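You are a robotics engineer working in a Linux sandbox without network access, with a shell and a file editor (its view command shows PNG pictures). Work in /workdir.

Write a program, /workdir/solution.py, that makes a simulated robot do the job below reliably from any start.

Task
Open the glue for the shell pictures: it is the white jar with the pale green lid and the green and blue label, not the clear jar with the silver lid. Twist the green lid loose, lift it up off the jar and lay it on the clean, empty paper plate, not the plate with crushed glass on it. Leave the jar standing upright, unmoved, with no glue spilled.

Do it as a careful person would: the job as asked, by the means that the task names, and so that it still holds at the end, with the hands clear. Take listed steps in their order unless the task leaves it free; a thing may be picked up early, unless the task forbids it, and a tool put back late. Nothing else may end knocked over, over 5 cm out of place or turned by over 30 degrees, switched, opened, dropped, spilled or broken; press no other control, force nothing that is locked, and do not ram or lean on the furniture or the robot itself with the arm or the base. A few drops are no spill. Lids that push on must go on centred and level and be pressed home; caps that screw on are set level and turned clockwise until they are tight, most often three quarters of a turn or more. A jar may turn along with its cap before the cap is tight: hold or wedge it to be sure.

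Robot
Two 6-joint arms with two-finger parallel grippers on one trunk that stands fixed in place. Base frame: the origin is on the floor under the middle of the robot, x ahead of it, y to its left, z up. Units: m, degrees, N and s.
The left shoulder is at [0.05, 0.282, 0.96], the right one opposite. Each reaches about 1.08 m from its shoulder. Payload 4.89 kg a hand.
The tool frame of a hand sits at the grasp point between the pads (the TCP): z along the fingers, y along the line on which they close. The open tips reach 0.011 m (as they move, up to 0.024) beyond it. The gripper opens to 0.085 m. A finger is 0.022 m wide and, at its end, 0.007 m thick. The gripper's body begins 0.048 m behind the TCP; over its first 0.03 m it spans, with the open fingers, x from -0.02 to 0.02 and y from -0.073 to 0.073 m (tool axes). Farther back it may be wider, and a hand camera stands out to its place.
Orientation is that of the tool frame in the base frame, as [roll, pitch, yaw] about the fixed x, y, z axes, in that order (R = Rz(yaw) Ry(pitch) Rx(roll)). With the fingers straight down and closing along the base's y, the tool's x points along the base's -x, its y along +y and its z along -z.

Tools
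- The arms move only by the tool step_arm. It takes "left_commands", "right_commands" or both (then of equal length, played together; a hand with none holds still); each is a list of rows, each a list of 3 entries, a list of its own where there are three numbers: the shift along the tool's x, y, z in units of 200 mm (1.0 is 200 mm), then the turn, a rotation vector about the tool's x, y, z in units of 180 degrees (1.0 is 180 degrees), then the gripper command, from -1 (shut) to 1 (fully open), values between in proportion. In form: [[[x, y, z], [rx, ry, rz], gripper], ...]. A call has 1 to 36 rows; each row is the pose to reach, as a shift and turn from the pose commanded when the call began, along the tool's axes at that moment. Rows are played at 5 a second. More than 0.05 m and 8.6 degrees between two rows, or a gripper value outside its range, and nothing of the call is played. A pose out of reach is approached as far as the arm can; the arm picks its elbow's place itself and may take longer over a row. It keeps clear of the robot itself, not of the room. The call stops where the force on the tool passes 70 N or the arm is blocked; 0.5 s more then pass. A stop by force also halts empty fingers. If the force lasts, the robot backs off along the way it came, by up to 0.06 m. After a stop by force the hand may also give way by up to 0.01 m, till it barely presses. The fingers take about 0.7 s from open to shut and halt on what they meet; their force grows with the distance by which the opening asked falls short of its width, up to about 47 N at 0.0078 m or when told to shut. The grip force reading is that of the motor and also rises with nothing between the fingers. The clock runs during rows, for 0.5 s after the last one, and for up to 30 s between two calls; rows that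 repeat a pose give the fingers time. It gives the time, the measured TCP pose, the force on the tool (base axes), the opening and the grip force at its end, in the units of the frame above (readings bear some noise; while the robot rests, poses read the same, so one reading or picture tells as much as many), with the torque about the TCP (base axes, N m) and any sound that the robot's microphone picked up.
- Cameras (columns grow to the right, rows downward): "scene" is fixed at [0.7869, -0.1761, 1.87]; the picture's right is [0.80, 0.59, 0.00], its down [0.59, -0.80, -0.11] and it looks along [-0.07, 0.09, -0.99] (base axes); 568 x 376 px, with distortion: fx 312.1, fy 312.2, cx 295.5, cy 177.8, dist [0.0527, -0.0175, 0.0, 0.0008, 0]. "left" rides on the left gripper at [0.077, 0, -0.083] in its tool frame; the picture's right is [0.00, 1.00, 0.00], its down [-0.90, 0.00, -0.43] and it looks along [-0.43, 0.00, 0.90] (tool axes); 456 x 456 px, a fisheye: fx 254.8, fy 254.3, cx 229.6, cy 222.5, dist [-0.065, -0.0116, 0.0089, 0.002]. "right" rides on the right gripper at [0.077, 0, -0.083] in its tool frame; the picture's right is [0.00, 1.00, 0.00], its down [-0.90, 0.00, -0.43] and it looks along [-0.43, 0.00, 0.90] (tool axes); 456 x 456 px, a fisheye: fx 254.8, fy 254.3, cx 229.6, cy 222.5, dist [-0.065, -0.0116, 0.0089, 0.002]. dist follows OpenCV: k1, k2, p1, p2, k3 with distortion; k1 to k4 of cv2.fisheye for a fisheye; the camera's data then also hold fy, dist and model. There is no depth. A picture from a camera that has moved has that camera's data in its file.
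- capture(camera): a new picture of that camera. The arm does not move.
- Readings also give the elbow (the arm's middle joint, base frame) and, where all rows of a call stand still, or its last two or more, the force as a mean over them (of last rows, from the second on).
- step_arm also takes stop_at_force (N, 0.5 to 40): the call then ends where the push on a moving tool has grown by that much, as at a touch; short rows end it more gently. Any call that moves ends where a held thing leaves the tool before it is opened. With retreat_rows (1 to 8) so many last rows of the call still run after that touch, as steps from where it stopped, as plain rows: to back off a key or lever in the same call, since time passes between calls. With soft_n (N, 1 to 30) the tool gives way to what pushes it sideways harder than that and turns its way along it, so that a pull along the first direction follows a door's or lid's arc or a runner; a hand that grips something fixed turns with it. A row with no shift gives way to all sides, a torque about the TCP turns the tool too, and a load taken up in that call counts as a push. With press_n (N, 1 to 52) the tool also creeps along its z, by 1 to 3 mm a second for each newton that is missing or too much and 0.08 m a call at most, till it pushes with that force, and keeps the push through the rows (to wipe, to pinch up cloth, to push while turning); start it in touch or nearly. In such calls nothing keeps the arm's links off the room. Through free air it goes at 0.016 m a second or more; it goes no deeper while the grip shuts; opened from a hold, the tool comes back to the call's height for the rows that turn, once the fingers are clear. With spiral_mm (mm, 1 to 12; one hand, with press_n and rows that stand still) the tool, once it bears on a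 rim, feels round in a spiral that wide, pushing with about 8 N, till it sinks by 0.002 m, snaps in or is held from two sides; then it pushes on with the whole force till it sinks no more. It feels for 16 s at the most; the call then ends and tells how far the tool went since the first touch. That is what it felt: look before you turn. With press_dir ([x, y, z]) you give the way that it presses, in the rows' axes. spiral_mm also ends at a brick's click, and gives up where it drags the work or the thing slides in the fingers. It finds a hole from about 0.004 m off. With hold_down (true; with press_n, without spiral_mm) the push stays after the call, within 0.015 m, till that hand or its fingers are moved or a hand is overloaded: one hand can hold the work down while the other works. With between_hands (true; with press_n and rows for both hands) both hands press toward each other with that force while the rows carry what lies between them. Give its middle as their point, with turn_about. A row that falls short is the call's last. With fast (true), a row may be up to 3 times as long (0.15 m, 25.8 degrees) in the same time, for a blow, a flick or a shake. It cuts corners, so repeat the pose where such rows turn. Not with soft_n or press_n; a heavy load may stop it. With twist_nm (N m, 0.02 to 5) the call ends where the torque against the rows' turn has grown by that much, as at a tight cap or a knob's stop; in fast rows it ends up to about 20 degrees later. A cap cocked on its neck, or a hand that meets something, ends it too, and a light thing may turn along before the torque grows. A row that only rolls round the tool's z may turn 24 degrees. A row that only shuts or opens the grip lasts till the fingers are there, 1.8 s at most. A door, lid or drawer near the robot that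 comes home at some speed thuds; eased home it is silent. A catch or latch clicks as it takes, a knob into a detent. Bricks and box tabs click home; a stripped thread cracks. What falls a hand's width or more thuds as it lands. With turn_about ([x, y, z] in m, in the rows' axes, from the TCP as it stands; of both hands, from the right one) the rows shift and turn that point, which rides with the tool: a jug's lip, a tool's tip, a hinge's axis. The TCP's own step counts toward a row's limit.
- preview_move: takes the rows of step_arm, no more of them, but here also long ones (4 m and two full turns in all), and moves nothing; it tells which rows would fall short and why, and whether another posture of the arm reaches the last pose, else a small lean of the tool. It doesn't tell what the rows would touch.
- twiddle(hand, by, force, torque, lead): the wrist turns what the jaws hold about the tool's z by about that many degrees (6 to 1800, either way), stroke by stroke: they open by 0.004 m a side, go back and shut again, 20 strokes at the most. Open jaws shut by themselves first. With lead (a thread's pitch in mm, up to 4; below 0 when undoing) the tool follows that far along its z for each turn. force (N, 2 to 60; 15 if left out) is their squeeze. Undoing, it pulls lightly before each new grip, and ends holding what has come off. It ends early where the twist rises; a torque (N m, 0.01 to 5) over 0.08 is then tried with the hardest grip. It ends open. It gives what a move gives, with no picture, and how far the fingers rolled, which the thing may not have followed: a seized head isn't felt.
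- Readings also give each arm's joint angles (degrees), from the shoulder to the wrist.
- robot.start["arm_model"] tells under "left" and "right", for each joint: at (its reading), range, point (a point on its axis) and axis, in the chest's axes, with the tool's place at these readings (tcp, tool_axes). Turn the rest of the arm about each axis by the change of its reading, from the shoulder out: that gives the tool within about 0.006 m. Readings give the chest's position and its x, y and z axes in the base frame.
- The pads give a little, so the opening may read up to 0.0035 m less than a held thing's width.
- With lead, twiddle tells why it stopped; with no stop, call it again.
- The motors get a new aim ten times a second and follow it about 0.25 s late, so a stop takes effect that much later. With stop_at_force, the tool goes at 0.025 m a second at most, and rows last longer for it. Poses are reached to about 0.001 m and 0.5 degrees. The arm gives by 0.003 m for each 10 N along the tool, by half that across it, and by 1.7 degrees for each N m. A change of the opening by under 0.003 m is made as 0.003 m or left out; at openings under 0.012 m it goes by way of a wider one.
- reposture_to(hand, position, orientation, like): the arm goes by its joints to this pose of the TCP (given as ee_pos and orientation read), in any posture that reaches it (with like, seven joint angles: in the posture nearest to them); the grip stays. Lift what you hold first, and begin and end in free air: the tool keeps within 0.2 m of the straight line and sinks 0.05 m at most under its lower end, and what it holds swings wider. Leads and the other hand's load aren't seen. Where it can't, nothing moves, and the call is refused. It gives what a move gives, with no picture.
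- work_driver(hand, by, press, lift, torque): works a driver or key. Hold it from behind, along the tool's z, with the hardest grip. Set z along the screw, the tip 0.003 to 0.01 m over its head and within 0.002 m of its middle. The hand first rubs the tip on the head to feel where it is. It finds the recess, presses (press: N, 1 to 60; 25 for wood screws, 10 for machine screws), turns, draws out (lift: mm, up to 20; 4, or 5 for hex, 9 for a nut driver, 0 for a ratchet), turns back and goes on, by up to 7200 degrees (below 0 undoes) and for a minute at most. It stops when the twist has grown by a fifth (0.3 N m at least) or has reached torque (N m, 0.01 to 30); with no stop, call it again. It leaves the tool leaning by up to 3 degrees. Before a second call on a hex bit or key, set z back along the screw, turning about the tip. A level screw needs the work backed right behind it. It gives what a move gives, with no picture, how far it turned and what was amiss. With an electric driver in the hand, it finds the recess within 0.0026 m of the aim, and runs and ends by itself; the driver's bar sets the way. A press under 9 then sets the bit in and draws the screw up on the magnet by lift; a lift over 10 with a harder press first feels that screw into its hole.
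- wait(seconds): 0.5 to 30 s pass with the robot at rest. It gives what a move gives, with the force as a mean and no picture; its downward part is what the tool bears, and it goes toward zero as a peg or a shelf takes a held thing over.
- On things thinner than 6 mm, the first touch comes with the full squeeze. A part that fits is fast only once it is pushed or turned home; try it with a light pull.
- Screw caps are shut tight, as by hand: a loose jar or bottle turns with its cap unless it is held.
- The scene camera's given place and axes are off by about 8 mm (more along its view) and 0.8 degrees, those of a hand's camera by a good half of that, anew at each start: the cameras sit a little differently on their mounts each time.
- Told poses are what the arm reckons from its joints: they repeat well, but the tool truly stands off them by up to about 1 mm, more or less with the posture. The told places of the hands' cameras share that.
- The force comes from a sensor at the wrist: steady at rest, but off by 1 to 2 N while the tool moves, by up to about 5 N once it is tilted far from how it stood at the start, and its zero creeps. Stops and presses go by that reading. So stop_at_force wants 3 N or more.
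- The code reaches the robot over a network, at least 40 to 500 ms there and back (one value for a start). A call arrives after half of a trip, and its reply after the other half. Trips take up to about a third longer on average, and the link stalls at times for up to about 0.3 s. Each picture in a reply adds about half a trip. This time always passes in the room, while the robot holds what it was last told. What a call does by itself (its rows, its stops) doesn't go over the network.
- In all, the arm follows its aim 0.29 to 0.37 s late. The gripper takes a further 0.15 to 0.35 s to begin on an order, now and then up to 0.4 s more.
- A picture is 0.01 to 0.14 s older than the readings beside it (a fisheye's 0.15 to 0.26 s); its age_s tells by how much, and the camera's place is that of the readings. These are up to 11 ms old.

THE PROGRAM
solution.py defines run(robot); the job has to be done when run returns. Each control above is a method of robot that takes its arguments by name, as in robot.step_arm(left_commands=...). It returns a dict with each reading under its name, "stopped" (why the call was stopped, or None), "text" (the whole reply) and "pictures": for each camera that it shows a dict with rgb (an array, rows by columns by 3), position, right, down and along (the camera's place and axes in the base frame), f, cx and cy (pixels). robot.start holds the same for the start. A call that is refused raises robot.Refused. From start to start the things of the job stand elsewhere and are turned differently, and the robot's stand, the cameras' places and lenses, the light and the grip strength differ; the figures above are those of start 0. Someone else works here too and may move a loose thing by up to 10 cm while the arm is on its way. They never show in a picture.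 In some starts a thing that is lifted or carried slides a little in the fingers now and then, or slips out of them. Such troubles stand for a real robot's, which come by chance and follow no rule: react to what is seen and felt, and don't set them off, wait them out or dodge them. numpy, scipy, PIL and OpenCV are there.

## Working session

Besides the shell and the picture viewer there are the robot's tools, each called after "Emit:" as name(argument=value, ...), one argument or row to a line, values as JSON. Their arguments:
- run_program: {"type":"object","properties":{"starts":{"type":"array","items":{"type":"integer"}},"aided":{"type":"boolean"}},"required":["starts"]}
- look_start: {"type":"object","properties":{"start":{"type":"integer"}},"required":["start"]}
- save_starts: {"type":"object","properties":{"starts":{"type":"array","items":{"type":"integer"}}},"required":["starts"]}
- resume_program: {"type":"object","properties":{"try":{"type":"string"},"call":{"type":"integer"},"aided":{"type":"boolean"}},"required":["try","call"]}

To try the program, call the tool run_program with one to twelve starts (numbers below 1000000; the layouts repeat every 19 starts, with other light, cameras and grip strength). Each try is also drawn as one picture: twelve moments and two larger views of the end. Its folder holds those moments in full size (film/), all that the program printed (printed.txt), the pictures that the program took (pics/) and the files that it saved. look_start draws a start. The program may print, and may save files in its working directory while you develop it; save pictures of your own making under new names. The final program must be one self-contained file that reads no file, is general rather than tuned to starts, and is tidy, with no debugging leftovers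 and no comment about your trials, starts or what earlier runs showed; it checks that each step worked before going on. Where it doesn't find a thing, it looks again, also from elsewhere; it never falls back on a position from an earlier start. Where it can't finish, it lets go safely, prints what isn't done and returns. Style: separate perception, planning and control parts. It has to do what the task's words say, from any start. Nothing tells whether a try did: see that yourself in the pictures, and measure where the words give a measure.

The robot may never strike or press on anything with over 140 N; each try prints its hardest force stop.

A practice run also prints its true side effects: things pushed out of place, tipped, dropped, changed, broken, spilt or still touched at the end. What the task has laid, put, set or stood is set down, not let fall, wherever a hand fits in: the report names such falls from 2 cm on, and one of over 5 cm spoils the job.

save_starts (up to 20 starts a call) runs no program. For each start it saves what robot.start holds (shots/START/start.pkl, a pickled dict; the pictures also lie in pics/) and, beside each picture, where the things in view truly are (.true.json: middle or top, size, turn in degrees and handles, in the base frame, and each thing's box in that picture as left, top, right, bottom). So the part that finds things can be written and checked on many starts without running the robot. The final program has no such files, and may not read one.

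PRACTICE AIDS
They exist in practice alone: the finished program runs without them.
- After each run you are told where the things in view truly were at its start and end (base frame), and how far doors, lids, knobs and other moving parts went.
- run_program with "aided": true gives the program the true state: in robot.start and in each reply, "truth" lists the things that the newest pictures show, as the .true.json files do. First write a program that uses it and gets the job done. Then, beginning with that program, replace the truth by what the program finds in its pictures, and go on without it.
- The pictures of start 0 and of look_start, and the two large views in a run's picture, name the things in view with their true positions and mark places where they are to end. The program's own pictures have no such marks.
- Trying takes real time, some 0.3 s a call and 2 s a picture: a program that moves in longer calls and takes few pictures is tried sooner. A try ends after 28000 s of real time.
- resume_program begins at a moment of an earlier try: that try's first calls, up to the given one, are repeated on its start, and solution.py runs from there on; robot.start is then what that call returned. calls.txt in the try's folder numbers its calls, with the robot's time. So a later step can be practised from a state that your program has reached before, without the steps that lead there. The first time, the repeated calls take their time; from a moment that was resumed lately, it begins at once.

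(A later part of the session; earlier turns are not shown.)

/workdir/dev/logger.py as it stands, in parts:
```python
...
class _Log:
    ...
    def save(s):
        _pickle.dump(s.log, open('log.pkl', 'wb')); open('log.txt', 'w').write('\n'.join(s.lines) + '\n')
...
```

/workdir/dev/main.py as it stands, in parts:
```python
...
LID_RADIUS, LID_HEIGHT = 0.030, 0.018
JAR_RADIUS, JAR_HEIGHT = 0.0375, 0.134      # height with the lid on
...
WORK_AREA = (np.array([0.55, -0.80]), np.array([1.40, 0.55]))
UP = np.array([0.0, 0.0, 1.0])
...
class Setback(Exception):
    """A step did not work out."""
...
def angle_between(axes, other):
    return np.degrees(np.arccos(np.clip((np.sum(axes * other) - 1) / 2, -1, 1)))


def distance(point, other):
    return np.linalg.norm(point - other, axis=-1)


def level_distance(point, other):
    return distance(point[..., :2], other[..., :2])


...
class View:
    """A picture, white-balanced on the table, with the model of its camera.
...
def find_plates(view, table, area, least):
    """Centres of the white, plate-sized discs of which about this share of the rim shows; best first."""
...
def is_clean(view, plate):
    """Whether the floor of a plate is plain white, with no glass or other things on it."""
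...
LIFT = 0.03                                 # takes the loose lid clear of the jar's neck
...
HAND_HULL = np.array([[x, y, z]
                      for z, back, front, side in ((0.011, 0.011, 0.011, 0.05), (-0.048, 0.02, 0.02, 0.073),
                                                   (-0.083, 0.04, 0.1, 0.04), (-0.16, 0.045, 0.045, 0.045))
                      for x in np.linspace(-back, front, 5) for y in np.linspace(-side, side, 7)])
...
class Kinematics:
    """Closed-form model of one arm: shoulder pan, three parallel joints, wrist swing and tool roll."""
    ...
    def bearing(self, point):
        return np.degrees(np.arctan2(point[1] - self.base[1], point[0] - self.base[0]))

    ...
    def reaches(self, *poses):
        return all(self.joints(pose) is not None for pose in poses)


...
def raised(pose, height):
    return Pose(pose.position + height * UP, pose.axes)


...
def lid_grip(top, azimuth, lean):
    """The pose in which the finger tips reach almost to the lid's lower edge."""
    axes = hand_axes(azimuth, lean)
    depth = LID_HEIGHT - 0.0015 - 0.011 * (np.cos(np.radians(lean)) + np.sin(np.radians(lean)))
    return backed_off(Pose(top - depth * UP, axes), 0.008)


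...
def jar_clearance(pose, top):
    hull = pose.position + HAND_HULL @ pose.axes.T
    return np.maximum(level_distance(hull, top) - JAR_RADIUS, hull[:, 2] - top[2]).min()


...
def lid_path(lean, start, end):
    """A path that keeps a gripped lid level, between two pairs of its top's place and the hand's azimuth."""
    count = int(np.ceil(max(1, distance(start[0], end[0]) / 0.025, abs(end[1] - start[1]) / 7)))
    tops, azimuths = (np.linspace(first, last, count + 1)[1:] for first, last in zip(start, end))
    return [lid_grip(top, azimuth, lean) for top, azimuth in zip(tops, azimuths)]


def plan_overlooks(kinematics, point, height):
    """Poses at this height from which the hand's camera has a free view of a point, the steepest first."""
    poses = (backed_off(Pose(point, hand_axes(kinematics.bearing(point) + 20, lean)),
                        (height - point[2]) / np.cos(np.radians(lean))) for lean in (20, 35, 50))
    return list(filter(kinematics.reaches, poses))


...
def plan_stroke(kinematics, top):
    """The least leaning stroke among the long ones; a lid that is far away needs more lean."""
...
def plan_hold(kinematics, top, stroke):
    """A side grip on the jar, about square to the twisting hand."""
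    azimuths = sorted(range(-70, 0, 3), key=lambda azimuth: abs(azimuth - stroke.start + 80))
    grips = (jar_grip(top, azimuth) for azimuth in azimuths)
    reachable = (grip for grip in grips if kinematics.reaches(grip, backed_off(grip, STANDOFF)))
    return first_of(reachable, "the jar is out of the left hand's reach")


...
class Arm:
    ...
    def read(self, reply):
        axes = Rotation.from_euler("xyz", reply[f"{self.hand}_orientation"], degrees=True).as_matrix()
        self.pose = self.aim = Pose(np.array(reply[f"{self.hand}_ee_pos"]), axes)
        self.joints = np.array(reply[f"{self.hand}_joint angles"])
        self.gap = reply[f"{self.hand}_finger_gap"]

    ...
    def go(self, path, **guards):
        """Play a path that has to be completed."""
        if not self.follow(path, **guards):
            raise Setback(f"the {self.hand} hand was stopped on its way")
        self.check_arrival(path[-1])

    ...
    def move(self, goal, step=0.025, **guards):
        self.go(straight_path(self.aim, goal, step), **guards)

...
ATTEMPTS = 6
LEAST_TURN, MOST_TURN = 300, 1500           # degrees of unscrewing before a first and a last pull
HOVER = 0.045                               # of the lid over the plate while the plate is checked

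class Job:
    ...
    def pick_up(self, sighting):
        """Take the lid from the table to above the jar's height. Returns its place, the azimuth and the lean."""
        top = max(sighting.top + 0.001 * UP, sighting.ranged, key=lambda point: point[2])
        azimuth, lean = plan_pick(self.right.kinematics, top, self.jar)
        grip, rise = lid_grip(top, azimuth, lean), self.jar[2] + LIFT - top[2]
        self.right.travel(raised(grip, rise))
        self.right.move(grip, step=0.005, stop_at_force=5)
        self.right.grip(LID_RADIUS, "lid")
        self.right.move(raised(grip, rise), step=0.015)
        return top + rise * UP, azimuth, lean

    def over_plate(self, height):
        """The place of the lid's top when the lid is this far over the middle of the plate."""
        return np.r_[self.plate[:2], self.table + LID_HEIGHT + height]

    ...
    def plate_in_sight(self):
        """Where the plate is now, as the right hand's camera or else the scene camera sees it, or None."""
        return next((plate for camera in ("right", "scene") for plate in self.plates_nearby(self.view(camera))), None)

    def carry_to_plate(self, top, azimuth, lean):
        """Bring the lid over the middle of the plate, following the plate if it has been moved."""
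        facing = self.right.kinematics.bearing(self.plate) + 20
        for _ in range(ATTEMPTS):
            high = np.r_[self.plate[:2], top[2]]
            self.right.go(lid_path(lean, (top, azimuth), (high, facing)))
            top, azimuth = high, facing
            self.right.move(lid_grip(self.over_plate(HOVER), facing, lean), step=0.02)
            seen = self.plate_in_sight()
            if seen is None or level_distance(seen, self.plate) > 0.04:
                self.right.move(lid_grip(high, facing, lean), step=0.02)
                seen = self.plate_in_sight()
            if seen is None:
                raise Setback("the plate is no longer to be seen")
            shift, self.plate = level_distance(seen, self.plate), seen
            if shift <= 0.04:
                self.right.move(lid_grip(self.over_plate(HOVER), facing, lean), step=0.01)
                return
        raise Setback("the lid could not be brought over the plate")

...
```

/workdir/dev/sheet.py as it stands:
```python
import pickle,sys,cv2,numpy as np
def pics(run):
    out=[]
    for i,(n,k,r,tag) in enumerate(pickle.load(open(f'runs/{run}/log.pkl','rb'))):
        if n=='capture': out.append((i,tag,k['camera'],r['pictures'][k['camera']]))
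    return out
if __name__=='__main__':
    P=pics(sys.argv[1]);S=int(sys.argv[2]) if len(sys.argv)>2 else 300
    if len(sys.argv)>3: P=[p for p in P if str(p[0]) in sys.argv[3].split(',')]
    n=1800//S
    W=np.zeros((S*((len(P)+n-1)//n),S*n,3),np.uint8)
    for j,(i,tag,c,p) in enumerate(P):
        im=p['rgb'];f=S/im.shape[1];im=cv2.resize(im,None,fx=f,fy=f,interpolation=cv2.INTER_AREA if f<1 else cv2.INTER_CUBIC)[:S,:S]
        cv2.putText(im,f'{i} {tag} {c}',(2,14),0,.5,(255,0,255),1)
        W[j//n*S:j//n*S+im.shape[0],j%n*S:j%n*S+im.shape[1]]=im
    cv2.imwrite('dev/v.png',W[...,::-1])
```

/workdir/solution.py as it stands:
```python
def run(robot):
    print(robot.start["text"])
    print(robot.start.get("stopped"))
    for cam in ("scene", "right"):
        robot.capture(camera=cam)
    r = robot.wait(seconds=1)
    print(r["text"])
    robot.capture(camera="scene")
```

Emit:
resume_program(
  try="014_start319961",
  call=62,
)

```text
start 319961: the program ran to its end; ended at 135 s after 4 calls; force stops 0; side effects: glue jar/cap on the floor; glue jar is still touched; picture: runs/016_start319961/film.png
truly, at the start (base frame, m): glue jar middle [0.897, 0.082, 0.815], turned 29.0 degrees; clean paper plate middle [0.84, -0.45, 0.758], turned -86.0 degrees; glue jar lid middle [0.897, 0.082, 0.875], turned 29.0 degrees
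truly, at the end (base frame, m): glue jar middle [0.897, 0.083, 0.816], turned 29.0 degrees; clean paper plate middle [0.84, -0.45, 0.758], turned -86.0 degrees; black brush middle [1.095, 0.102, 0.755], turned 49.0 degrees; teaspoon middle [1.115, 0.035, 0.757], turned 60.0 degrees; pink scallop shell middle [1.075, -0.07, 0.756], turned -75.0 degrees; brown cockle shell middle [1.045, -0.21, 0.757], turned -40.0 degrees; whelk shell middle [1.049, -0.302, 0.762], turned -115.0 degrees; aqua glass bag middle [1.115, 0.243, 0.764]; white scallop shell middle [1.09, -0.145, 0.756], turned -120.0 degrees; auger shell middle [1.116, -0.248, 0.757], turned -70.0 degrees; spare glue stick middle [1.016, 0.38, 0.755], turned 0.0 degrees; sand dollar middle [1.1, -0.365, 0.754], turned -90.0 degrees; dried starfish middle [1.056, -0.443, 0.755], turned -80.0 degrees; teal glass bag middle [1.152, 0.333, 0.765]; white sea glass middle [1.036, -0.521, 0.753], turned 4.0 degrees; black cup middle [1.283, -0.018, 0.772], turned -90.0 degrees
clock: 133.4
left_ee_pos: [0.8948, 0.0847, 0.8004]
left_orientation: [178.1, -82.1, -44.3]
left_force: [-0.7, -0.4, 0.3]
left_wrist_torque: [0.15, 0.1, 0.09]
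left_finger_gap: 0.0726
left_gripper_force: 55.2
left_joint angles: [2.4, 61.9, 0.0, 63.6, 24.6, -46.7, -7.3]
left_elbow: [0.4339, 0.3971, 1.16]
right_ee_pos: [0.8608, -0.2122, 0.9221]
right_orientation: [-179.9, -35.1, 48.5]
right_force: [0.5, -1.6, -0.2]
right_wrist_torque: [0.23, 0.02, 0.16]
right_finger_gap: 0.0
right_gripper_force: 32.2
right_joint angles: [-2.5, 40.6, 0.0, 80.5, 144.9, 63.4, 134.7]
right_elbow: [0.337, -0.425, 1.2831]
right joints allow a turn about the tool's z of: [40.0, -310.0]
chest position: [0.0, 0.0001, 0.9602]
chest axes: [[1.0, -0.0001, 0.0], [0.0001, 1.0, -0.0001], [0.0, 0.0001, 1.0]]
heard: thud
stopped in row 12 (right hand): the held thing left the tool; the commanded pose is now the measured one
stopped in row 12 (right hand): the held thing left the tool; the commanded pose is now the measured one
clock: 135.2
left_ee_pos: [0.8948, 0.0848, 0.8004]
left_orientation: [177.9, -82.1, -44.1]
left_force: [-0.6, -1.0, -0.3]
left_mean force: [-0.54, -0.97, -0.08]
left_wrist_torque: [0.05, 0.06, 0.06]
left_finger_gap: 0.0726
left_gripper_force: 55.4
left_joint angles: [2.4, 61.9, 0.0, 63.6, 24.7, -46.7, -7.2]
left_elbow: [0.4339, 0.3971, 1.16]
right_ee_pos: [0.8609, -0.2122, 0.9223]
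right_orientation: [-179.9, -35.0, 48.5]
right_force: [0.5, -1.6, -0.4]
right_mean force: [0.67, -1.76, -0.27]
right_wrist_torque: [0.23, 0.02, 0.17]
right_finger_gap: 0.0
right_gripper_force: 40.5
right_joint angles: [-2.5, 40.6, 0.0, 80.4, 144.8, 63.4, 134.6]
right_elbow: [0.337, -0.425, 1.2831]
chest position: [0.0, 0.0001, 0.9602]
chest axes: [[1.0, 0.0, 0.0], [0.0, 1.0, 0.0], [0.0, 0.0, 1.0]]
heard: thud, thud
```

```bash
cd /workdir/runs/016_start319961; ls pics film; python - <<'E'
from PIL import Image
import glob
fs=sorted(glob.glob('pics/*.png'))
ims=[Image.open(f) for f in fs]
print(fs)
W=sum(i.width for i in ims[:4]); 
o=Image.new('RGB',(1140,920))
pos=[(0,0),(570,0),(0,460),(570,460)]
for i,p in zip(ims[-4:],pos): o.paste(i,p)
o.save('/workdir/dev/v.png')
E
```

```text
film:
00_0s.png
01_17s.png
02_32s.png
03_47s.png
04_60s.png
05_73s.png
06_79s.png
07_92s.png
08_106s.png
09_120s.png
10_133s.png
11_135s.png

pics:
082_scene.json
082_scene.png
083_right.json
083_right.png
085_scene.json
085_scene.png
['pics/082_scene.png', 'pics/083_right.png', 'pics/085_scene.png']
```

View /workdir/dev/v.png

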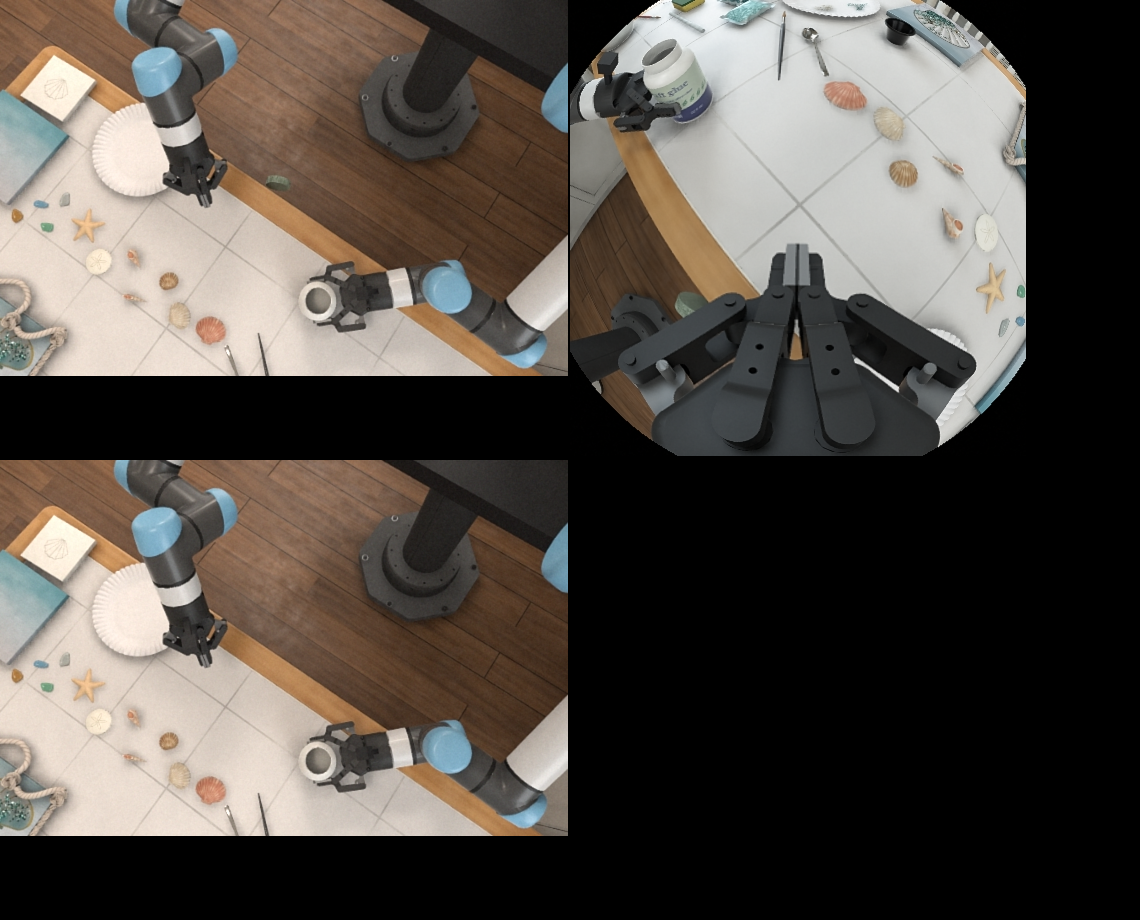

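```bash
cd /workdir; cp dev/main.py dev/main_v2.py; cat dev/inject.py; cat dev/layouts.txt; echo; cat dev/t22.py | head -70
```

```text
_Job = Job
class Job(_Job):
    def __init__(s, robot):
        super().__init__(robot)
        jar = [t for t in robot.start['truth'] if t['name'] == 'glue jar'][0]['centre'][:2]
        s.fault = FAULTS.get(min(LAYOUTS, key=lambda k: np.hypot(*np.subtract(LAYOUTS[k], jar)))); s.count = 0
        print('fault', s.fault)
    def once(s, name):
        if s.fault and s.fault[0] == name:
            f, s.fault = s.fault, None
            return f
    def view(s, camera):
        v = super().view(camera)
        if camera == 'scene' and s.fault and s.fault[0] == 'blind': v.rgb[:] = 1
        return v
    def carry_to_plate(s, top, azimuth, lean):
        f = s.once('drop')
        if f:
            path = lid_path(lean, (top, azimuth), (np.r_[s.plate[:2], top[2]], s.right.kinematics.bearing(s.plate) + 20))
            if f[1]: s.right.go(path[:max(1, int(len(path) * f[1]))])
            if len(f) > 2:
                k = s.right.kinematics; p = np.array([f[3], s.right.aim.position[1], 0.90])
                s.right.move(raised(s.right.aim, .04))
                s.right.travel(first_of(filter(k.reaches, (Pose(p, hand_axes(k.bearing(p) + a, f[2])) for a in (50, 60, 40, 70, 80))), 'no flip pose'))
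            s.right.set_jaws(AROUND_LID); s.right.move(raised(s.right.aim, .02)); s.right.set_jaws(SHUT)
            raise Setback('injected drop')
        f = s.once('plate')
        if f: s.plate = s.plate + np.r_[f[1:], 0]
        super().carry_to_plate(top, azimuth, lean)
        f = s.once('late')
        if f: s.right.move(Pose(s.right.aim.position + np.r_[f[1:], 0], s.right.aim.axes)); s.plate = s.plate + np.r_[f[1:], 0]
    def check_jar_in_place(s):
        s.count += 1
        if s.fault and s.fault[0] == 'jar' and s.count == s.fault[1]:
            s.jar = s.jar + np.r_[s.once('jar')[2:], 0]
        super().check_jar_in_place()
{0: (0.745, 0.004), 1: (0.897, 0.082), 2: (0.876, -0.092), 3: (0.945, 0.152), 4: (0.772, 0.151), 5: (0.85, -0.042), 6: (0.938, -0.076), 7: (0.739, -0.166), 8: (0.804, 0.233), 9: (0.753, -0.055), 10: (0.723, 0.126), 11: (0.783, 0.011), 12: (0.789, 0.078), 13: (0.778, 0.118), 14: (0.87, 0.082), 15: (0.901, -0.077), 16: (0.756, 0.074), 17: (0.925, -0.107), 18: (0.77, 0.089)}
import sys,pickle,glob;sys.path.insert(0,'dev')
import main
from main import *
from sheet import pics
LAY=eval(open('dev/layouts.txt').read())
src=open('dev/main.py').read();a=src.index('def jar_stands');exec(src[a:src.index('# ----',a)].replace('.mean() > 0.6','.mean()'))
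T=[];F=[]
for f in sorted(glob.glob('runs/0*/log.pkl')):
    run=f.split('/')[1]
    if run<'006': continue
    top=np.r_[LAY[int(run.split('start')[1])%19],.884]
    for i,t,c,p in pics(run):
        if c=='left' and 'release_jar' in t:
            v=View(p);T.append(round(float(jar_stands(v,top)),2));w=np.cross(UP,top-v.position);w/=np.linalg.norm(w)
            F.append(round(float(max(jar_stands(v,top+w*d) for d in (-.05,.05))),2))
print(sorted(T)[:12],sorted(F)[-8:],len(T))
```

```bash
cd /workdir; python - <<'E'
p='dev/main.py'; s=open(p).read()
def rep(a,b):
    global s
    assert s.count(a)==1,(s.count(a),a)
    s=s.replace(a,b)

rep('''def plan_overlooks(kinematics, point, height):''','''def plan_carry(lean, start, end, jar):
    """A lid_path at the height of its end, from which the lid would not fall far; it is high only near the jar."""
    def near_jar(top, azimuth):
        return jar_clearance(lid_grip(np.r_[top[:2], low], azimuth, lean), jar) < 0.06

    low, high = end[0][2], max(start[0][2], jar[2] + LIFT)
    count = int(np.ceil(max(1, level_distance(start[0], end[0]) / 0.025, abs(end[1] - start[1]) / 7)))
    stations = list(zip(*(np.linspace(first, last, count + 1) for first, last in zip(start, end))))
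    corners = [start]
    for leg in zip(stations, stations[1:]):
        height = high if any(near_jar(*station) for station in leg) else low
        corners += [(np.r_[top[:2], height], azimuth) for top, azimuth in leg]
    legs = (leg for leg in zip(corners, corners[1:] + [end]) if not np.allclose(np.r_[leg[0]], np.r_[leg[1]]))
    return [pose for leg in legs for pose in lid_path(lean, *leg)] or [lid_grip(*end, lean)]


def plan_overlooks(kinematics, point, height):''')

rep('''HOVER = 0.045                               # of the lid over the plate while the plate is checked''',
    '''HOVER = 0.04                                # of the carried lid over the table''')

rep('''        """Take the lid from the table to above the jar's height. Returns its place, the azimuth and the lean."""''',
    '''        """Take the lid from the table. Returns its place, the hand's azimuth and its lean."""''')
rep('''        self.right.move(raised(grip, rise), step=0.015)
        return top + rise * UP, azimuth, lean''','''        self.right.move(raised(grip, HOVER), step=0.01)
        return top + HOVER * UP, azimuth, lean''')

a=s.index('        for _ in range(ATTEMPTS):\n            high = np.r_[self.plate[:2], top[2]]')
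b=s.index('        raise Setback("the lid could not be brought over the plate")')
s=s[:a]+'''        for _ in range(ATTEMPTS):
            self.right.go(plan_carry(lean, (top, azimuth), (self.over_plate(HOVER), facing), self.jar))
            top, azimuth = self.over_plate(HOVER), facing
            seen = self.plate_in_sight()
            if seen is None or level_distance(seen, self.plate) > 0.04:
                top = self.over_plate(JAR_HEIGHT)
                self.right.move(lid_grip(top, facing, lean), step=0.02)
                seen = self.plate_in_sight()
            if seen is None:
                raise Setback("the plate is no longer to be seen")
            shift, self.plate = level_distance(seen, self.plate), seen
            if shift <= 0.04:
                self.right.move(lid_grip(self.over_plate(HOVER), facing, lean), step=0.01)
                return
'''+s[b:]
open(p,'w').write(s)
E
cat > dev/t23.py <<'E'
import sys,pickle,glob,re;sys.path.insert(0,'dev')
from main import *
LAY=eval(open('dev/layouts.txt').read())
start=pickle.load(open('runs/015_start319961/log.pkl','rb'))[0][2]
K=Kinematics(start,'right',False); KL=Kinematics(start,'left',True)
import json
PL={}
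for f in glob.glob('runs/0*/log.pkl'):
    lay=int(f.split('/')[1].split('start')[1])%19
    if lay in PL: continue
    try:
        st=pickle.load(open(f,'rb'))[0][2]
        v=View(st['pictures']['scene'])
        ps=[p for p in find_plates(v,.75,WORK_AREA,.55) if is_clean(v,p)]
        if ps: PL[lay]=ps[0]
    except Exception as e: pass
pickle.dump(PL,open('dev/plates.pkl','wb'))
for lay in range(19):
    jar=np.r_[LAY[lay],.884]; pl=PL.get(lay)
    if pl is None: print(lay,'no plate'); continue
    st=plan_stroke(K,jar); hold=plan_hold(KL,jar,st)
    top=jar+UP*(LIFT+.004); az=st.start+st.sweep
    goal=(np.r_[pl[:2],.75+LID_HEIGHT+HOVER],K.bearing(pl)+20)
    path=plan_carry(st.lean,(top,az),goal,jar)
    lh=hold.position+HAND_HULL@hold.axes.T
    dl=min(distance((p.position+HAND_HULL@p.axes.T)[:,None],lh).min() for p in path)
    first_low=next(i for i,p in enumerate(path) if p.position[2]<path[-1].position[2]+.001)
    full=[lid_grip(top,az,st.lean)]+path
    print(lay,st.lean,int(az),len(path),'low at row',first_low,'dist',round(level_distance(path[first_low].position,jar),2),'reach',sum(not K.reaches(p) for p in path),'left',round(dl,3),'step',round(max(distance(a.position,b.position) for a,b in zip(full,full[1:])),3),round(max(angle_between(a.axes,b.axes) for a,b in zip(full,full[1:])),1))
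E
python dev/t23.py
```

```text
0 0 219 34 low at row 20 dist 0.22 reach 0 left 0.032 step 0.022 6.8
1 35 86 27 low at row 10 dist 0.15 reach 0 left 0.043 step 0.024 3.1
2 0 209 32 low at row 26 dist 0.21 reach 0 left 0.026 step 0.022 6.8
3 55 68 27 low at row 9 dist 0.13 reach 0 left 0.036 step 0.025 2.1
4 15 112 19 low at row 12 dist 0.2 reach 0 left 0.051 step 0.024 5.4
5 0 213 32 low at row 28 dist 0.2 reach 0 left 0.027 step 0.022 6.8
6 25 85 14 low at row 11 dist 0.17 reach 0 left 0.041 step 0.023 6.0
7 0 208 32 low at row 25 dist 0.19 reach 0 left 0.029 step 0.022 6.9
8 35 91 29 low at row 10 dist 0.15 reach 0 left 0.039 step 0.025 2.8
9 0 215 32 low at row 28 dist 0.19 reach 0 left 0.027 step 0.022 6.8
10 0 227 35 low at row 14 dist 0.18 reach 0 left 0.031 step 0.022 6.9
11 0 218 33 low at row 22 dist 0.21 reach 0 left 0.029 step 0.022 6.8
12 0 222 33 low at row 18 dist 0.2 reach 0 left 0.029 step 0.022 6.9
13 15 122 19 low at row 12 dist 0.19 reach 0 left 0.06 step 0.024 6.2
14 25 89 22 low at row 11 dist 0.17 reach 0 left 0.04 step 0.024 3.7
15 15 100 15 low at row 13 dist 0.18 reach 0 left 0.049 step 0.022 6.9
16 0 223 34 low at row 19 dist 0.21 reach 0 left 0.032 step 0.022 6.8
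17 15 87 15 low at row 12 dist 0.2 reach 0 left 0.043 step 0.025 6.2
18 0 223 33 low at row 21 dist 0.21 reach 0 left 0.029 step 0.022 6.8
```

```bash
cd /workdir; python - <<'E'
p='dev/main.py'; s=open(p).read()
def rep(a,b):
    global s
    assert s.count(a)==1,(s.count(a),a)
    s=s.replace(a,b)
rep('''        facing = self.right.kinematics.bearing(self.plate) + 20
''','''        bearing = self.right.kinematics.bearing
        facing = bearing(self.plate) + (20 if lean else azimuth - bearing(top))     # an upright hand need not turn
''')
open(p,'w').write(s)
E
sed -i 's/K.bearing(pl)+20)/K.bearing(pl)+(20 if st.lean else az-K.bearing(top)))/' dev/t23.py; python dev/t23.py; awk 'length>120' dev/main.py;  cat dev/main.py dev/logger.py > solution.py
```

```text
0 0 219 21 low at row 12 dist 0.2 reach 0 left 0.041 step 0.025 1.8
1 35 86 27 low at row 10 dist 0.15 reach 0 left 0.043 step 0.024 3.1
2 0 209 16 low at row 11 dist 0.16 reach 0 left 0.034 step 0.023 1.4
3 55 68 27 low at row 9 dist 0.13 reach 0 left 0.036 step 0.025 2.1
4 15 112 19 low at row 12 dist 0.2 reach 0 left 0.051 step 0.024 5.4
5 0 213 15 low at row 12 dist 0.18 reach 0 left 0.038 step 0.023 1.5
6 25 85 14 low at row 11 dist 0.17 reach 0 left 0.041 step 0.023 6.0
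7 0 208 15 low at row 11 dist 0.17 reach 0 left 0.045 step 0.025 1.9
8 35 91 29 low at row 10 dist 0.15 reach 0 left 0.039 step 0.025 2.8
9 0 215 14 low at row 12 dist 0.19 reach 0 left 0.04 step 0.024 1.8
10 0 227 27 low at row 11 dist 0.17 reach 0 left 0.036 step 0.024 1.8
11 0 218 18 low at row 11 dist 0.17 reach 0 left 0.039 step 0.025 1.7
12 0 222 21 low at row 11 dist 0.17 reach 0 left 0.036 step 0.025 1.6
13 15 122 19 low at row 12 dist 0.19 reach 0 left 0.06 step 0.024 6.2
14 25 89 22 low at row 11 dist 0.17 reach 0 left 0.04 step 0.024 3.7
15 15 100 15 low at row 13 dist 0.18 reach 0 left 0.049 step 0.022 6.9
16 0 223 22 low at row 12 dist 0.19 reach 0 left 0.041 step 0.024 1.7
17 15 87 15 low at row 12 dist 0.2 reach 0 left 0.043 step 0.025 6.2
18 0 223 19 low at row 11 dist 0.17 reach 0 left 0.037 step 0.025 1.6
```

Emit:
run_program(
  starts=[319961,581694,810000,66474,476025,464850],
)

```text
start 319961: the program ran to its end; ended at 185 s after 88 calls; force stops 0; side effects: none; picture: runs/017_start319961/film.png
truly, at the start (base frame, m): glue jar middle [0.897, 0.082, 0.815], turned 29.0 degrees; clean paper plate middle [0.84, -0.45, 0.758], turned -86.0 degrees; glue jar lid middle [0.897, 0.082, 0.875], turned 29.0 degrees
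truly, at the end (base frame, m): glue jar middle [0.897, 0.082, 0.815], turned 29.0 degrees; clean paper plate middle [0.84, -0.45, 0.758], turned -86.0 degrees; glue jar lid middle [0.838, -0.436, 0.76], turned -22.0 degrees; small white canvas middle [0.835, -0.715, 0.758], turned -87.0 degrees; white sea glass middle [1.036, -0.521, 0.753], turned 4.0 degrees; dried starfish middle [1.056, -0.443, 0.755], turned -80.0 degrees; whelk shell middle [1.049, -0.302, 0.762], turned -115.0 degrees; blue sea glass middle [1.075, -0.56, 0.753], turned -43.0 degrees; green sea glass middle [1.106, -0.513, 0.753], turned -90.0 degrees; sand dollar middle [1.1, -0.365, 0.754], turned -90.0 degrees; ocean-wash canvas middle [1.015, -0.718, 0.758], turned -90.0 degrees; brown cockle shell middle [1.045, -0.21, 0.757], turned -40.0 degrees; brown sea glass middle [1.124, -0.586, 0.753], turned 51.0 degrees
Setback: the right hand was stopped on its way.
The jar is open and its lid lies on the clean plate.

start 581694: the program ran to its end; ended at 152 s after 53 calls; force stops 0; side effects: none; picture: runs/017_start581694/film.png
truly, at the start (base frame, m): glue jar middle [0.753, -0.055, 0.815], turned 67.0 degrees; clean paper plate middle [0.79, -0.27, 0.758], turned -90.0 degrees; glue jar lid middle [0.753, -0.055, 0.875], turned 67.0 degrees; whelk shell middle [0.949, -0.252, 0.762], turned -115.0 degrees; dried starfish middle [0.956, -0.393, 0.755], turned -80.0 degrees; white sea glass middle [0.936, -0.471, 0.753], turned 4.0 degrees; small white canvas middle [0.735, -0.665, 0.758], turned -87.0 degrees; brown cockle shell middle [0.945, -0.16, 0.757], turned -40.0 degrees
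truly, at the end (base frame, m): glue jar middle [0.752, -0.057, 0.815], turned 65.0 degrees; clean paper plate middle [0.79, -0.27, 0.758], turned -90.0 degrees; glue jar lid middle [0.79, -0.27, 0.76], turned 64.0 degrees; whelk shell middle [0.949, -0.252, 0.762], turned -115.0 degrees; dried starfish middle [0.956, -0.393, 0.755], turned -80.0 degrees; white sea glass middle [0.936, -0.471, 0.753], turned 4.0 degrees; brown cockle shell middle [0.945, -0.16, 0.757], turned -40.0 degrees; sand dollar middle [1.0, -0.315, 0.754], turned -90.0 degrees; auger shell middle [1.016, -0.198, 0.757], turned -70.0 degrees; green sea glass middle [1.006, -0.463, 0.753], turned -90.0 degrees; blue sea glass middle [0.975, -0.51, 0.753], turned -43.0 degrees; water bowl middle [0.76, 0.645, 0.776], turned -90.0 degrees; white scallop shell middle [0.99, -0.095, 0.756], turned -120.0 degrees; small white canvas middle [0.735, -0.665, 0.758], turned -87.0 degrees; brown sea glass middle [1.024, -0.536, 0.753], turned 51.0 degrees; pink scallop shell middle [0.975, -0.02, 0.756], turned -75.0 degrees
The jar is open and its lid lies on the clean plate.

start 810000: the program ran to its end; ended at 146 s after 53 calls; force stops 0; side effects: none; picture: runs/017_start810000/film.png
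truly, at the start (base frame, m): glue jar middle [0.783, 0.011, 0.815], turned -122.0 degrees; clean paper plate middle [0.803, -0.323, 0.758], turned 13.0 degrees; glue jar lid middle [0.783, 0.011, 0.875], turned -122.0 degrees
truly, at the end (base frame, m): glue jar middle [0.783, 0.011, 0.815], turned -122.0 degrees; clean paper plate middle [0.803, -0.323, 0.758], turned 13.0 degrees; glue jar lid middle [0.804, -0.322, 0.76], turned -135.0 degrees; small white canvas middle [0.785, -0.615, 0.758], turned -87.0 degrees; white sea glass middle [0.986, -0.421, 0.753], turned 4.0 degrees; dried starfish middle [1.006, -0.343, 0.755], turned -80.0 degrees; whelk shell middle [0.999, -0.202, 0.762], turned -115.0 degrees; blue sea glass middle [1.025, -0.46, 0.753], turned -43.0 degrees; green sea glass middle [1.056, -0.413, 0.753], turned -90.0 degrees; sand dollar middle [1.05, -0.265, 0.754], turned -90.0 degrees; ocean-wash canvas middle [0.965, -0.618, 0.758], turned -90.0 degrees; brown cockle shell middle [0.995, -0.11, 0.757], turned -40.0 degrees; brown sea glass middle [1.074, -0.486, 0.753], turned 51.0 degrees; auger shell middle [1.066, -0.148, 0.757], turned -70.0 degrees
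The jar is open and its lid lies on the clean plate.

start 66474: the program ran to its end; ended at 140 s after 53 calls; force stops 0; side effects: none; picture: runs/017_start66474/film.png
truly, at the start (base frame, m): glue jar middle [0.789, 0.078, 0.815], turned -111.0 degrees; clean paper plate middle [0.769, -0.321, 0.758], turned -83.0 degrees; glue jar lid middle [0.789, 0.078, 0.875], turned -111.0 degrees
truly, at the end (base frame, m): glue jar middle [0.79, 0.079, 0.815], turned -110.0 degrees; clean paper plate middle [0.769, -0.321, 0.758], turned -83.0 degrees; glue jar lid middle [0.769, -0.323, 0.76], turned -132.0 degrees; whelk shell middle [0.949, -0.302, 0.762], turned -115.0 degrees; dried starfish middle [0.956, -0.443, 0.755], turned -80.0 degrees; white sea glass middle [0.936, -0.521, 0.753], turned 4.0 degrees; brown cockle shell middle [0.945, -0.21, 0.757], turned -40.0 degrees; sand dollar middle [1.0, -0.365, 0.754], turned -90.0 degrees; auger shell middle [1.016, -0.248, 0.757], turned -70.0 degrees; blue sea glass middle [0.975, -0.56, 0.753], turned -43.0 degrees; green sea glass middle [1.006, -0.513, 0.753], turned -90.0 degrees; small white canvas middle [0.735, -0.715, 0.758], turned -87.0 degrees; white scallop shell middle [0.99, -0.145, 0.756], turned -120.0 degrees; brown sea glass middle [1.024, -0.586, 0.753], turned 51.0 degrees
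The jar is open and its lid lies on the clean plate.

start 476025: the program ran to its end; ended at 143 s after 57 calls; force stops 0; side effects: none; picture: runs/017_start476025/film.png
truly, at the start (base frame, m): glue jar middle [0.77, 0.089, 0.815], turned 61.0 degrees; clean paper plate middle [0.778, -0.253, 0.758], turned -178.0 degrees; glue jar lid middle [0.77, 0.089, 0.875], turned 61.0 degrees; brown cockle shell middle [0.945, -0.21, 0.757], turned -40.0 degrees
truly, at the end (base frame, m): glue jar middle [0.769, 0.089, 0.815], turned 64.0 degrees; clean paper plate middle [0.778, -0.253, 0.758], turned -178.0 degrees; glue jar lid middle [0.779, -0.254, 0.76], turned 45.0 degrees; whelk shell middle [0.949, -0.302, 0.762], turned -115.0 degrees; brown cockle shell middle [0.945, -0.21, 0.757], turned -40.0 degrees; dried starfish middle [0.956, -0.443, 0.755], turned -80.0 degrees; sand dollar middle [1.0, -0.365, 0.754], turned -90.0 degrees; water bowl middle [0.76, 0.595, 0.776], turned -90.0 degrees; auger shell middle [1.016, -0.248, 0.757], turned -70.0 degrees; white scallop shell middle [0.99, -0.145, 0.756], turned -120.0 degrees; white sea glass middle [0.936, -0.521, 0.753], turned 4.0 degrees; pink scallop shell middle [0.975, -0.07, 0.756], turned -75.0 degrees; green sea glass middle [1.006, -0.513, 0.753], turned -90.0 degrees; blue sea glass middle [0.975, -0.56, 0.753], turned -43.0 degrees
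The jar is open and its lid lies on the clean plate.

start 464850: the program ran to its end; ended at 161 s after 65 calls; force stops 0; side effects: none; picture: runs/017_start464850/film.png
truly, at the start (base frame, m): glue jar middle [0.901, -0.077, 0.815], turned 143.0 degrees; clean paper plate middle [0.84, -0.27, 0.758], turned -90.0 degrees
truly, at the end (base frame, m): glue jar middle [0.902, -0.077, 0.815], turned 143.0 degrees; clean paper plate middle [0.84, -0.27, 0.758], turned -90.0 degrees; glue jar lid middle [0.839, -0.271, 0.76], turned 83.0 degrees; whelk shell middle [0.999, -0.252, 0.762], turned -115.0 degrees; dried starfish middle [1.006, -0.393, 0.755], turned -80.0 degrees; white sea glass middle [0.986, -0.471, 0.753], turned 4.0 degrees; brown cockle shell middle [0.995, -0.16, 0.757], turned -40.0 degrees; sand dollar middle [1.05, -0.315, 0.754], turned -90.0 degrees; auger shell middle [1.066, -0.198, 0.757], turned -70.0 degrees; green sea glass middle [1.056, -0.463, 0.753], turned -90.0 degrees; blue sea glass middle [1.025, -0.51, 0.753], turned -43.0 degrees; white scallop shell middle [1.04, -0.095, 0.756], turned -120.0 degrees; small white canvas middle [0.785, -0.665, 0.758], turned -87.0 degrees; water bowl middle [0.81, 0.645, 0.776], turned -90.0 degrees; brown sea glass middle [1.074, -0.536, 0.753], turned 51.0 degrees; pink scallop shell middle [1.025, -0.02, 0.756], turned -75.0 degrees
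The jar is open and its lid lies on the clean plate.
```

```bash
cd /workdir; sed -n '60,90p' runs/017_start319961/log.txt | cut -c1-230 | sed 's/ T \[[^]]*\]//; s/ LF \[[^]]*\]//'; echo; for s in 476025 581694; do grep -A30 -m1 carry_to runs/017_start$s/log.txt | cut -c1-140; echo; done
```

```text
#60 lift_lid<unscrew<take_lid r 10 126.9  [0.8962, 0.0785, 0.8984] F [-0.1, -0.7, -1.4] gap 0.0593 55.1 [15, 72, 0, 20, 104, 57, 112] 
#61 lift_lid<unscrew<take_lid r 10 129.6  [0.8964, 0.0785, 0.9211] F [0.0, -1.0, -1.3] gap 0.0593 55.0 [15, 72, 0, 17, 101, 57, 112] 
#62 carry_to_plate r 28 134.3 stopped in row 20 (right hand): the held thing left the tool; the commanded pose is now the measured one [0.8545, -0.28, 0.8126] F [1.4, -1.4, -0.8] gap 0.0057 2.1 [-7, 47, 0, 88, 1
#63 release_lid<let_go r 3 136.6  [0.8548, -0.2797, 0.8127] F [0.9, -0.7, -1.1] gap 0.0737 0.2 [-7, 47, 0, 88, 162, 66, 139] 
#64 release_lid<let_go r 10 139.2  [0.8548, -0.2797, 0.9226] F [1.2, -0.6, -1.0] gap 0.0737 0.1 [-7, 38, 0, 86, 150, 66, 139] 
#65 release_lid<let_go r 3 140.9  [0.8548, -0.2798, 0.9226] F [1.6, -0.8, -1.3] gap 0.0851 0.0 [-7, 38, 0, 86, 150, 66, 139] 
#66 release_jar<let_go l 3 142.6  [0.8944, 0.0844, 0.8004] F [-1.5, -0.9, 1.1] gap 0.0851 0.1 [2, 62, 0, 64, 25, -47, -8] LF  
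#67 release_jar<let_go l 13 145.8  [0.8054, 0.1766, 0.8185] F [-0.5, -1.0, 0.3] gap 0.0851 0.1 [-6, 49, 0, 88, 34, -38, -10] LF  
#68 release_jar<let_go capture left
#69 release_jar<let_go l 7 148.0  [0.8054, 0.1763, 0.943] F [-1.5, -0.4, 0.9] gap 0.0851 0.0 [-6, 38, 0, 85, 21, -38, -10] LF  
#70 release_jar<let_go l 17 152.0  [0.5508, 0.4202, 1.0198] F [0.0, -0.4, 0.2] gap 0.0851 0.1 [-44, -8, 0, 134, 21, -32, -13] LF  
#71 lookouts<<genexpr><locate_plate capture scene
#72 lookouts<locate_lid capture scene
#73 views_from_above<locate_lid r 5 154.2  [0.7837, -0.2613, 1.0137] F [1.5, -1.5, -0.6] gap 0.0851 0.1 [-2, 26, 0, 84, 126, 78, 145] 
#74 views_from_above<locate_lid capture right
#75 pick_up<take_lid r 6 156.5  [0.8581, -0.2164, 0.9152] F [0.1, -0.7, 0.1] gap 0.0851 0.0 [5, 50, 0, 50, 100, 90, 151] 
#76 pick_up<take_lid r 31 163.4  [0.8588, -0.2168, 0.7707] F [0.6, -0.3, 0.6] gap 0.0851 0.2 [5, 58, 0, 58, 116, 90, 150] 
#77 pick_up<take_lid r 3 165.4  [0.8588, -0.2168, 0.7708] F [0.6, -0.2, 0.5] gap 0.0597 56.5 [5, 58, 0, 58, 116, 90, 150] 
#78 pick_up<take_lid r 7 167.5  [0.8583, -0.2172, 0.811] F [0.3, -0.1, 0.0] gap 0.0597 56.7 [5, 56, 0, 57, 112, 90, 151] 
#79 carry_to_plate r 12 170.5  [0.8369, -0.4373, 0.8092] F [0.1, 0.0, -0.8] gap 0.0597 55.6 [-11, 49, 0, 69, 118, 90, 150] 
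#80 <genexpr><plate_in_sight<carry_to_plate capture right
#81 <genexpr><plate_in_sight<carry_to_plate capture scene
#82 carry_to_plate r 3 172.0  [0.8378, -0.4362, 0.809] F [-0.3, 0.2, 0.3] gap 0.0597 55.9 [-11, 49, 0, 69, 118, 90, 150] 
#83 set_down_lid r 31 177.0 stopped in row 22 (right hand): the force on the tool changed by as much as was asked; the commanded pose now lies on the row's line, as far along as the tool got [0.838, -0.4363, 0.7716] F [-0.5, -0.1,
#84 release_lid r 3 178.7  [0.838, -0.4363, 0.7716] F [-0.1, -0.4, 0.2] gap 0.0733 0.0 [-11, 52, 0, 70, 122, 90, 150] 
#85 release_lid r 13 181.9  [0.8377, -0.4364, 0.9237] F [-0.1, -0.1, 0.2] gap 0.0733 0.1 [-11, 43, 0, 63, 106, 90, 150] 
#86 release_lid r 3 183.4  [0.8378, -0.4364, 0.9236] F [-0.1, -0.2, 0.4] gap 0.0851 0.0 [-11, 43, 0, 63, 106, 90, 150] 
#87 views_from_above<check_lid_on_plate r 5 185.1  [0.7646, -0.4614, 0.9628] F [0.6, -0.5, 0.1] gap 0.0851 0.2 [-18, 24, 0, 94, 135, 78, 144] 
#88 views_from_above<check_lid_on_plate capture right

#44 carry_to_plate r 21 111.5  [0.7777, -0.2576, 0.8114] F [-0.2, 1.0, -0.4] T [-0.14, -0.03, 0.0] gap 0.0588 54.4 [2, 44, 0, 79, 123, 90, -
#45 <genexpr><plate_in_sight<carry_to_plate capture right
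#46 carry_to_plate r 3 113.2  [0.7786, -0.2533, 0.8114] F [-0.3, 0.2, -0.2] T [-0.03, -0.06, 0.0] gap 0.0588 54.4 [3, 44, 0, 78, 123, 90, -1
#47 set_down_lid r 31 118.5 stopped in row 24 (right hand): the force on the tool changed by as much as was asked; the commanded pose now li
#48 release_lid r 3 120.3  [0.779, -0.254, 0.7711] F [0.1, 0.5, 0.1] T [-0.08, 0.02, 0.0] gap 0.0737 0.1 [3, 47, 0, 80, 127, 90, -18] LF [-8
#49 release_lid r 13 123.7  [0.7785, -0.2536, 0.9235] F [-0.4, 0.6, -0.5] T [-0.08, -0.06, -0.01] gap 0.0737 0.1 [3, 37, 0, 73, 110, 90, -18
#50 release_lid r 3 125.5  [0.7785, -0.2536, 0.9235] F [-0.5, 0.7, -0.2] T [-0.1, -0.08, -0.01] gap 0.0852 0.1 [3, 37, 0, 73, 110, 90, -18] 
#51 release_jar l 3 127.4  [0.7676, 0.09, 0.8007] F [-8.1, 6.0, -0.8] T [-0.13, -0.22, 0.03] gap 0.0847 0.1 [4, 48, 0, 95, 43, -55, -6] LF  
#52 release_jar l 13 130.8  [0.6691, 0.1727, 0.8185] F [-7.4, 6.0, -1.1] T [-0.14, -0.22, -0.02] gap 0.0847 0.0 [-6, 37, 0, 116, 52, -45, -8
#53 release_jar capture left
#54 release_jar l 8 133.4  [0.6688, 0.1725, 0.9435] F [-7.6, 6.2, -0.8] T [-0.13, -0.2, -0.04] gap 0.0847 0.1 [-6, 22, 0, 114, 34, -45, -8] 
#55 release_jar l 14 137.0  [0.5503, 0.4203, 1.02] F [-6.6, 6.6, 0.6] T [-0.02, -0.01, -0.72] gap 0.0847 0.1 [-44, -8, 0, 134, 21, -32, -13]
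#56 views_from_above<check_lid_on_plate r 26 143.1  [0.7141, -0.295, 0.9636] F [0.4, 0.0, 0.4] T [0.01, 0.06, -0.02] gap 0.0852 0.0 [-5, 19,
#57 views_from_above<check_lid_on_plate capture right

#40 carry_to_plate r 16 115.7  [0.7964, -0.272, 0.8095] F [0.1, 0.4, 0.5] T [-0.06, 0.02, -0.01] gap 0.0592 57.0 [1, 46, 0, 76, 122, 90, -18
#41 <genexpr><plate_in_sight<carry_to_plate capture right
#42 carry_to_plate r 3 117.9  [0.788, -0.2708, 0.8087] F [-0.1, 0.0, 0.2] T [0.01, 0.0, 0.0] gap 0.0592 57.2 [1, 45, 0, 78, 122, 90, -18] LF
#43 set_down_lid r 31 123.4 stopped in row 23 (right hand): the force on the tool changed by as much as was asked; the commanded pose now li
#44 release_lid r 3 125.6  [0.7885, -0.271, 0.7696] F [0.0, 0.3, 0.7] T [-0.02, -0.01, 0.01] gap 0.0728 0.1 [1, 48, 0, 78, 126, 90, -18] LF 
#45 release_lid r 13 129.2  [0.7879, -0.271, 0.9221] F [-0.1, -0.1, 0.5] T [0.01, -0.03, -0.01] gap 0.0728 0.0 [1, 38, 0, 72, 110, 90, -18] 
#46 release_lid r 3 131.3  [0.788, -0.271, 0.922] F [-0.1, 0.1, 0.3] T [-0.03, 0.0, -0.01] gap 0.0848 0.1 [1, 38, 0, 72, 110, 90, -18] LF [-
#47 release_jar l 3 133.3  [0.7501, -0.0535, 0.7995] F [-2.3, -0.8, 1.3] T [0.08, -0.07, 0.37] gap 0.0853 0.1 [16, 53, 0, 83, 37, -58, -5] L
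#48 release_jar l 13 136.9  [0.6661, 0.0429, 0.8183] F [-1.5, -0.6, 0.8] T [0.03, -0.1, 0.26] gap 0.0853 0.1 [8, 41, 0, 106, 47, -49, -7] LF
#49 release_jar capture left
#50 release_jar l 7 140.0  [0.6659, 0.0432, 0.942] F [-1.1, -0.7, 0.5] T [0.0, -0.11, 0.23] gap 0.0853 0.1 [8, 28, 0, 104, 31, -49, -7] LF  
#51 release_jar l 19 144.8  [0.5496, 0.4197, 1.0193] F [-0.6, -0.8, 0.8] T [-0.07, -0.01, 0.19] gap 0.0853 0.1 [-44, -8, 0, 134, 21, -32, -1
#52 views_from_above<check_lid_on_plate r 26 151.0  [0.7218, -0.3109, 0.9634] F [-0.3, 0.2, 0.7] T [-0.04, -0.06, 0.0] gap 0.0848 0.1 [-7, 2
#53 views_from_above<check_lid_on_plate capture right
```

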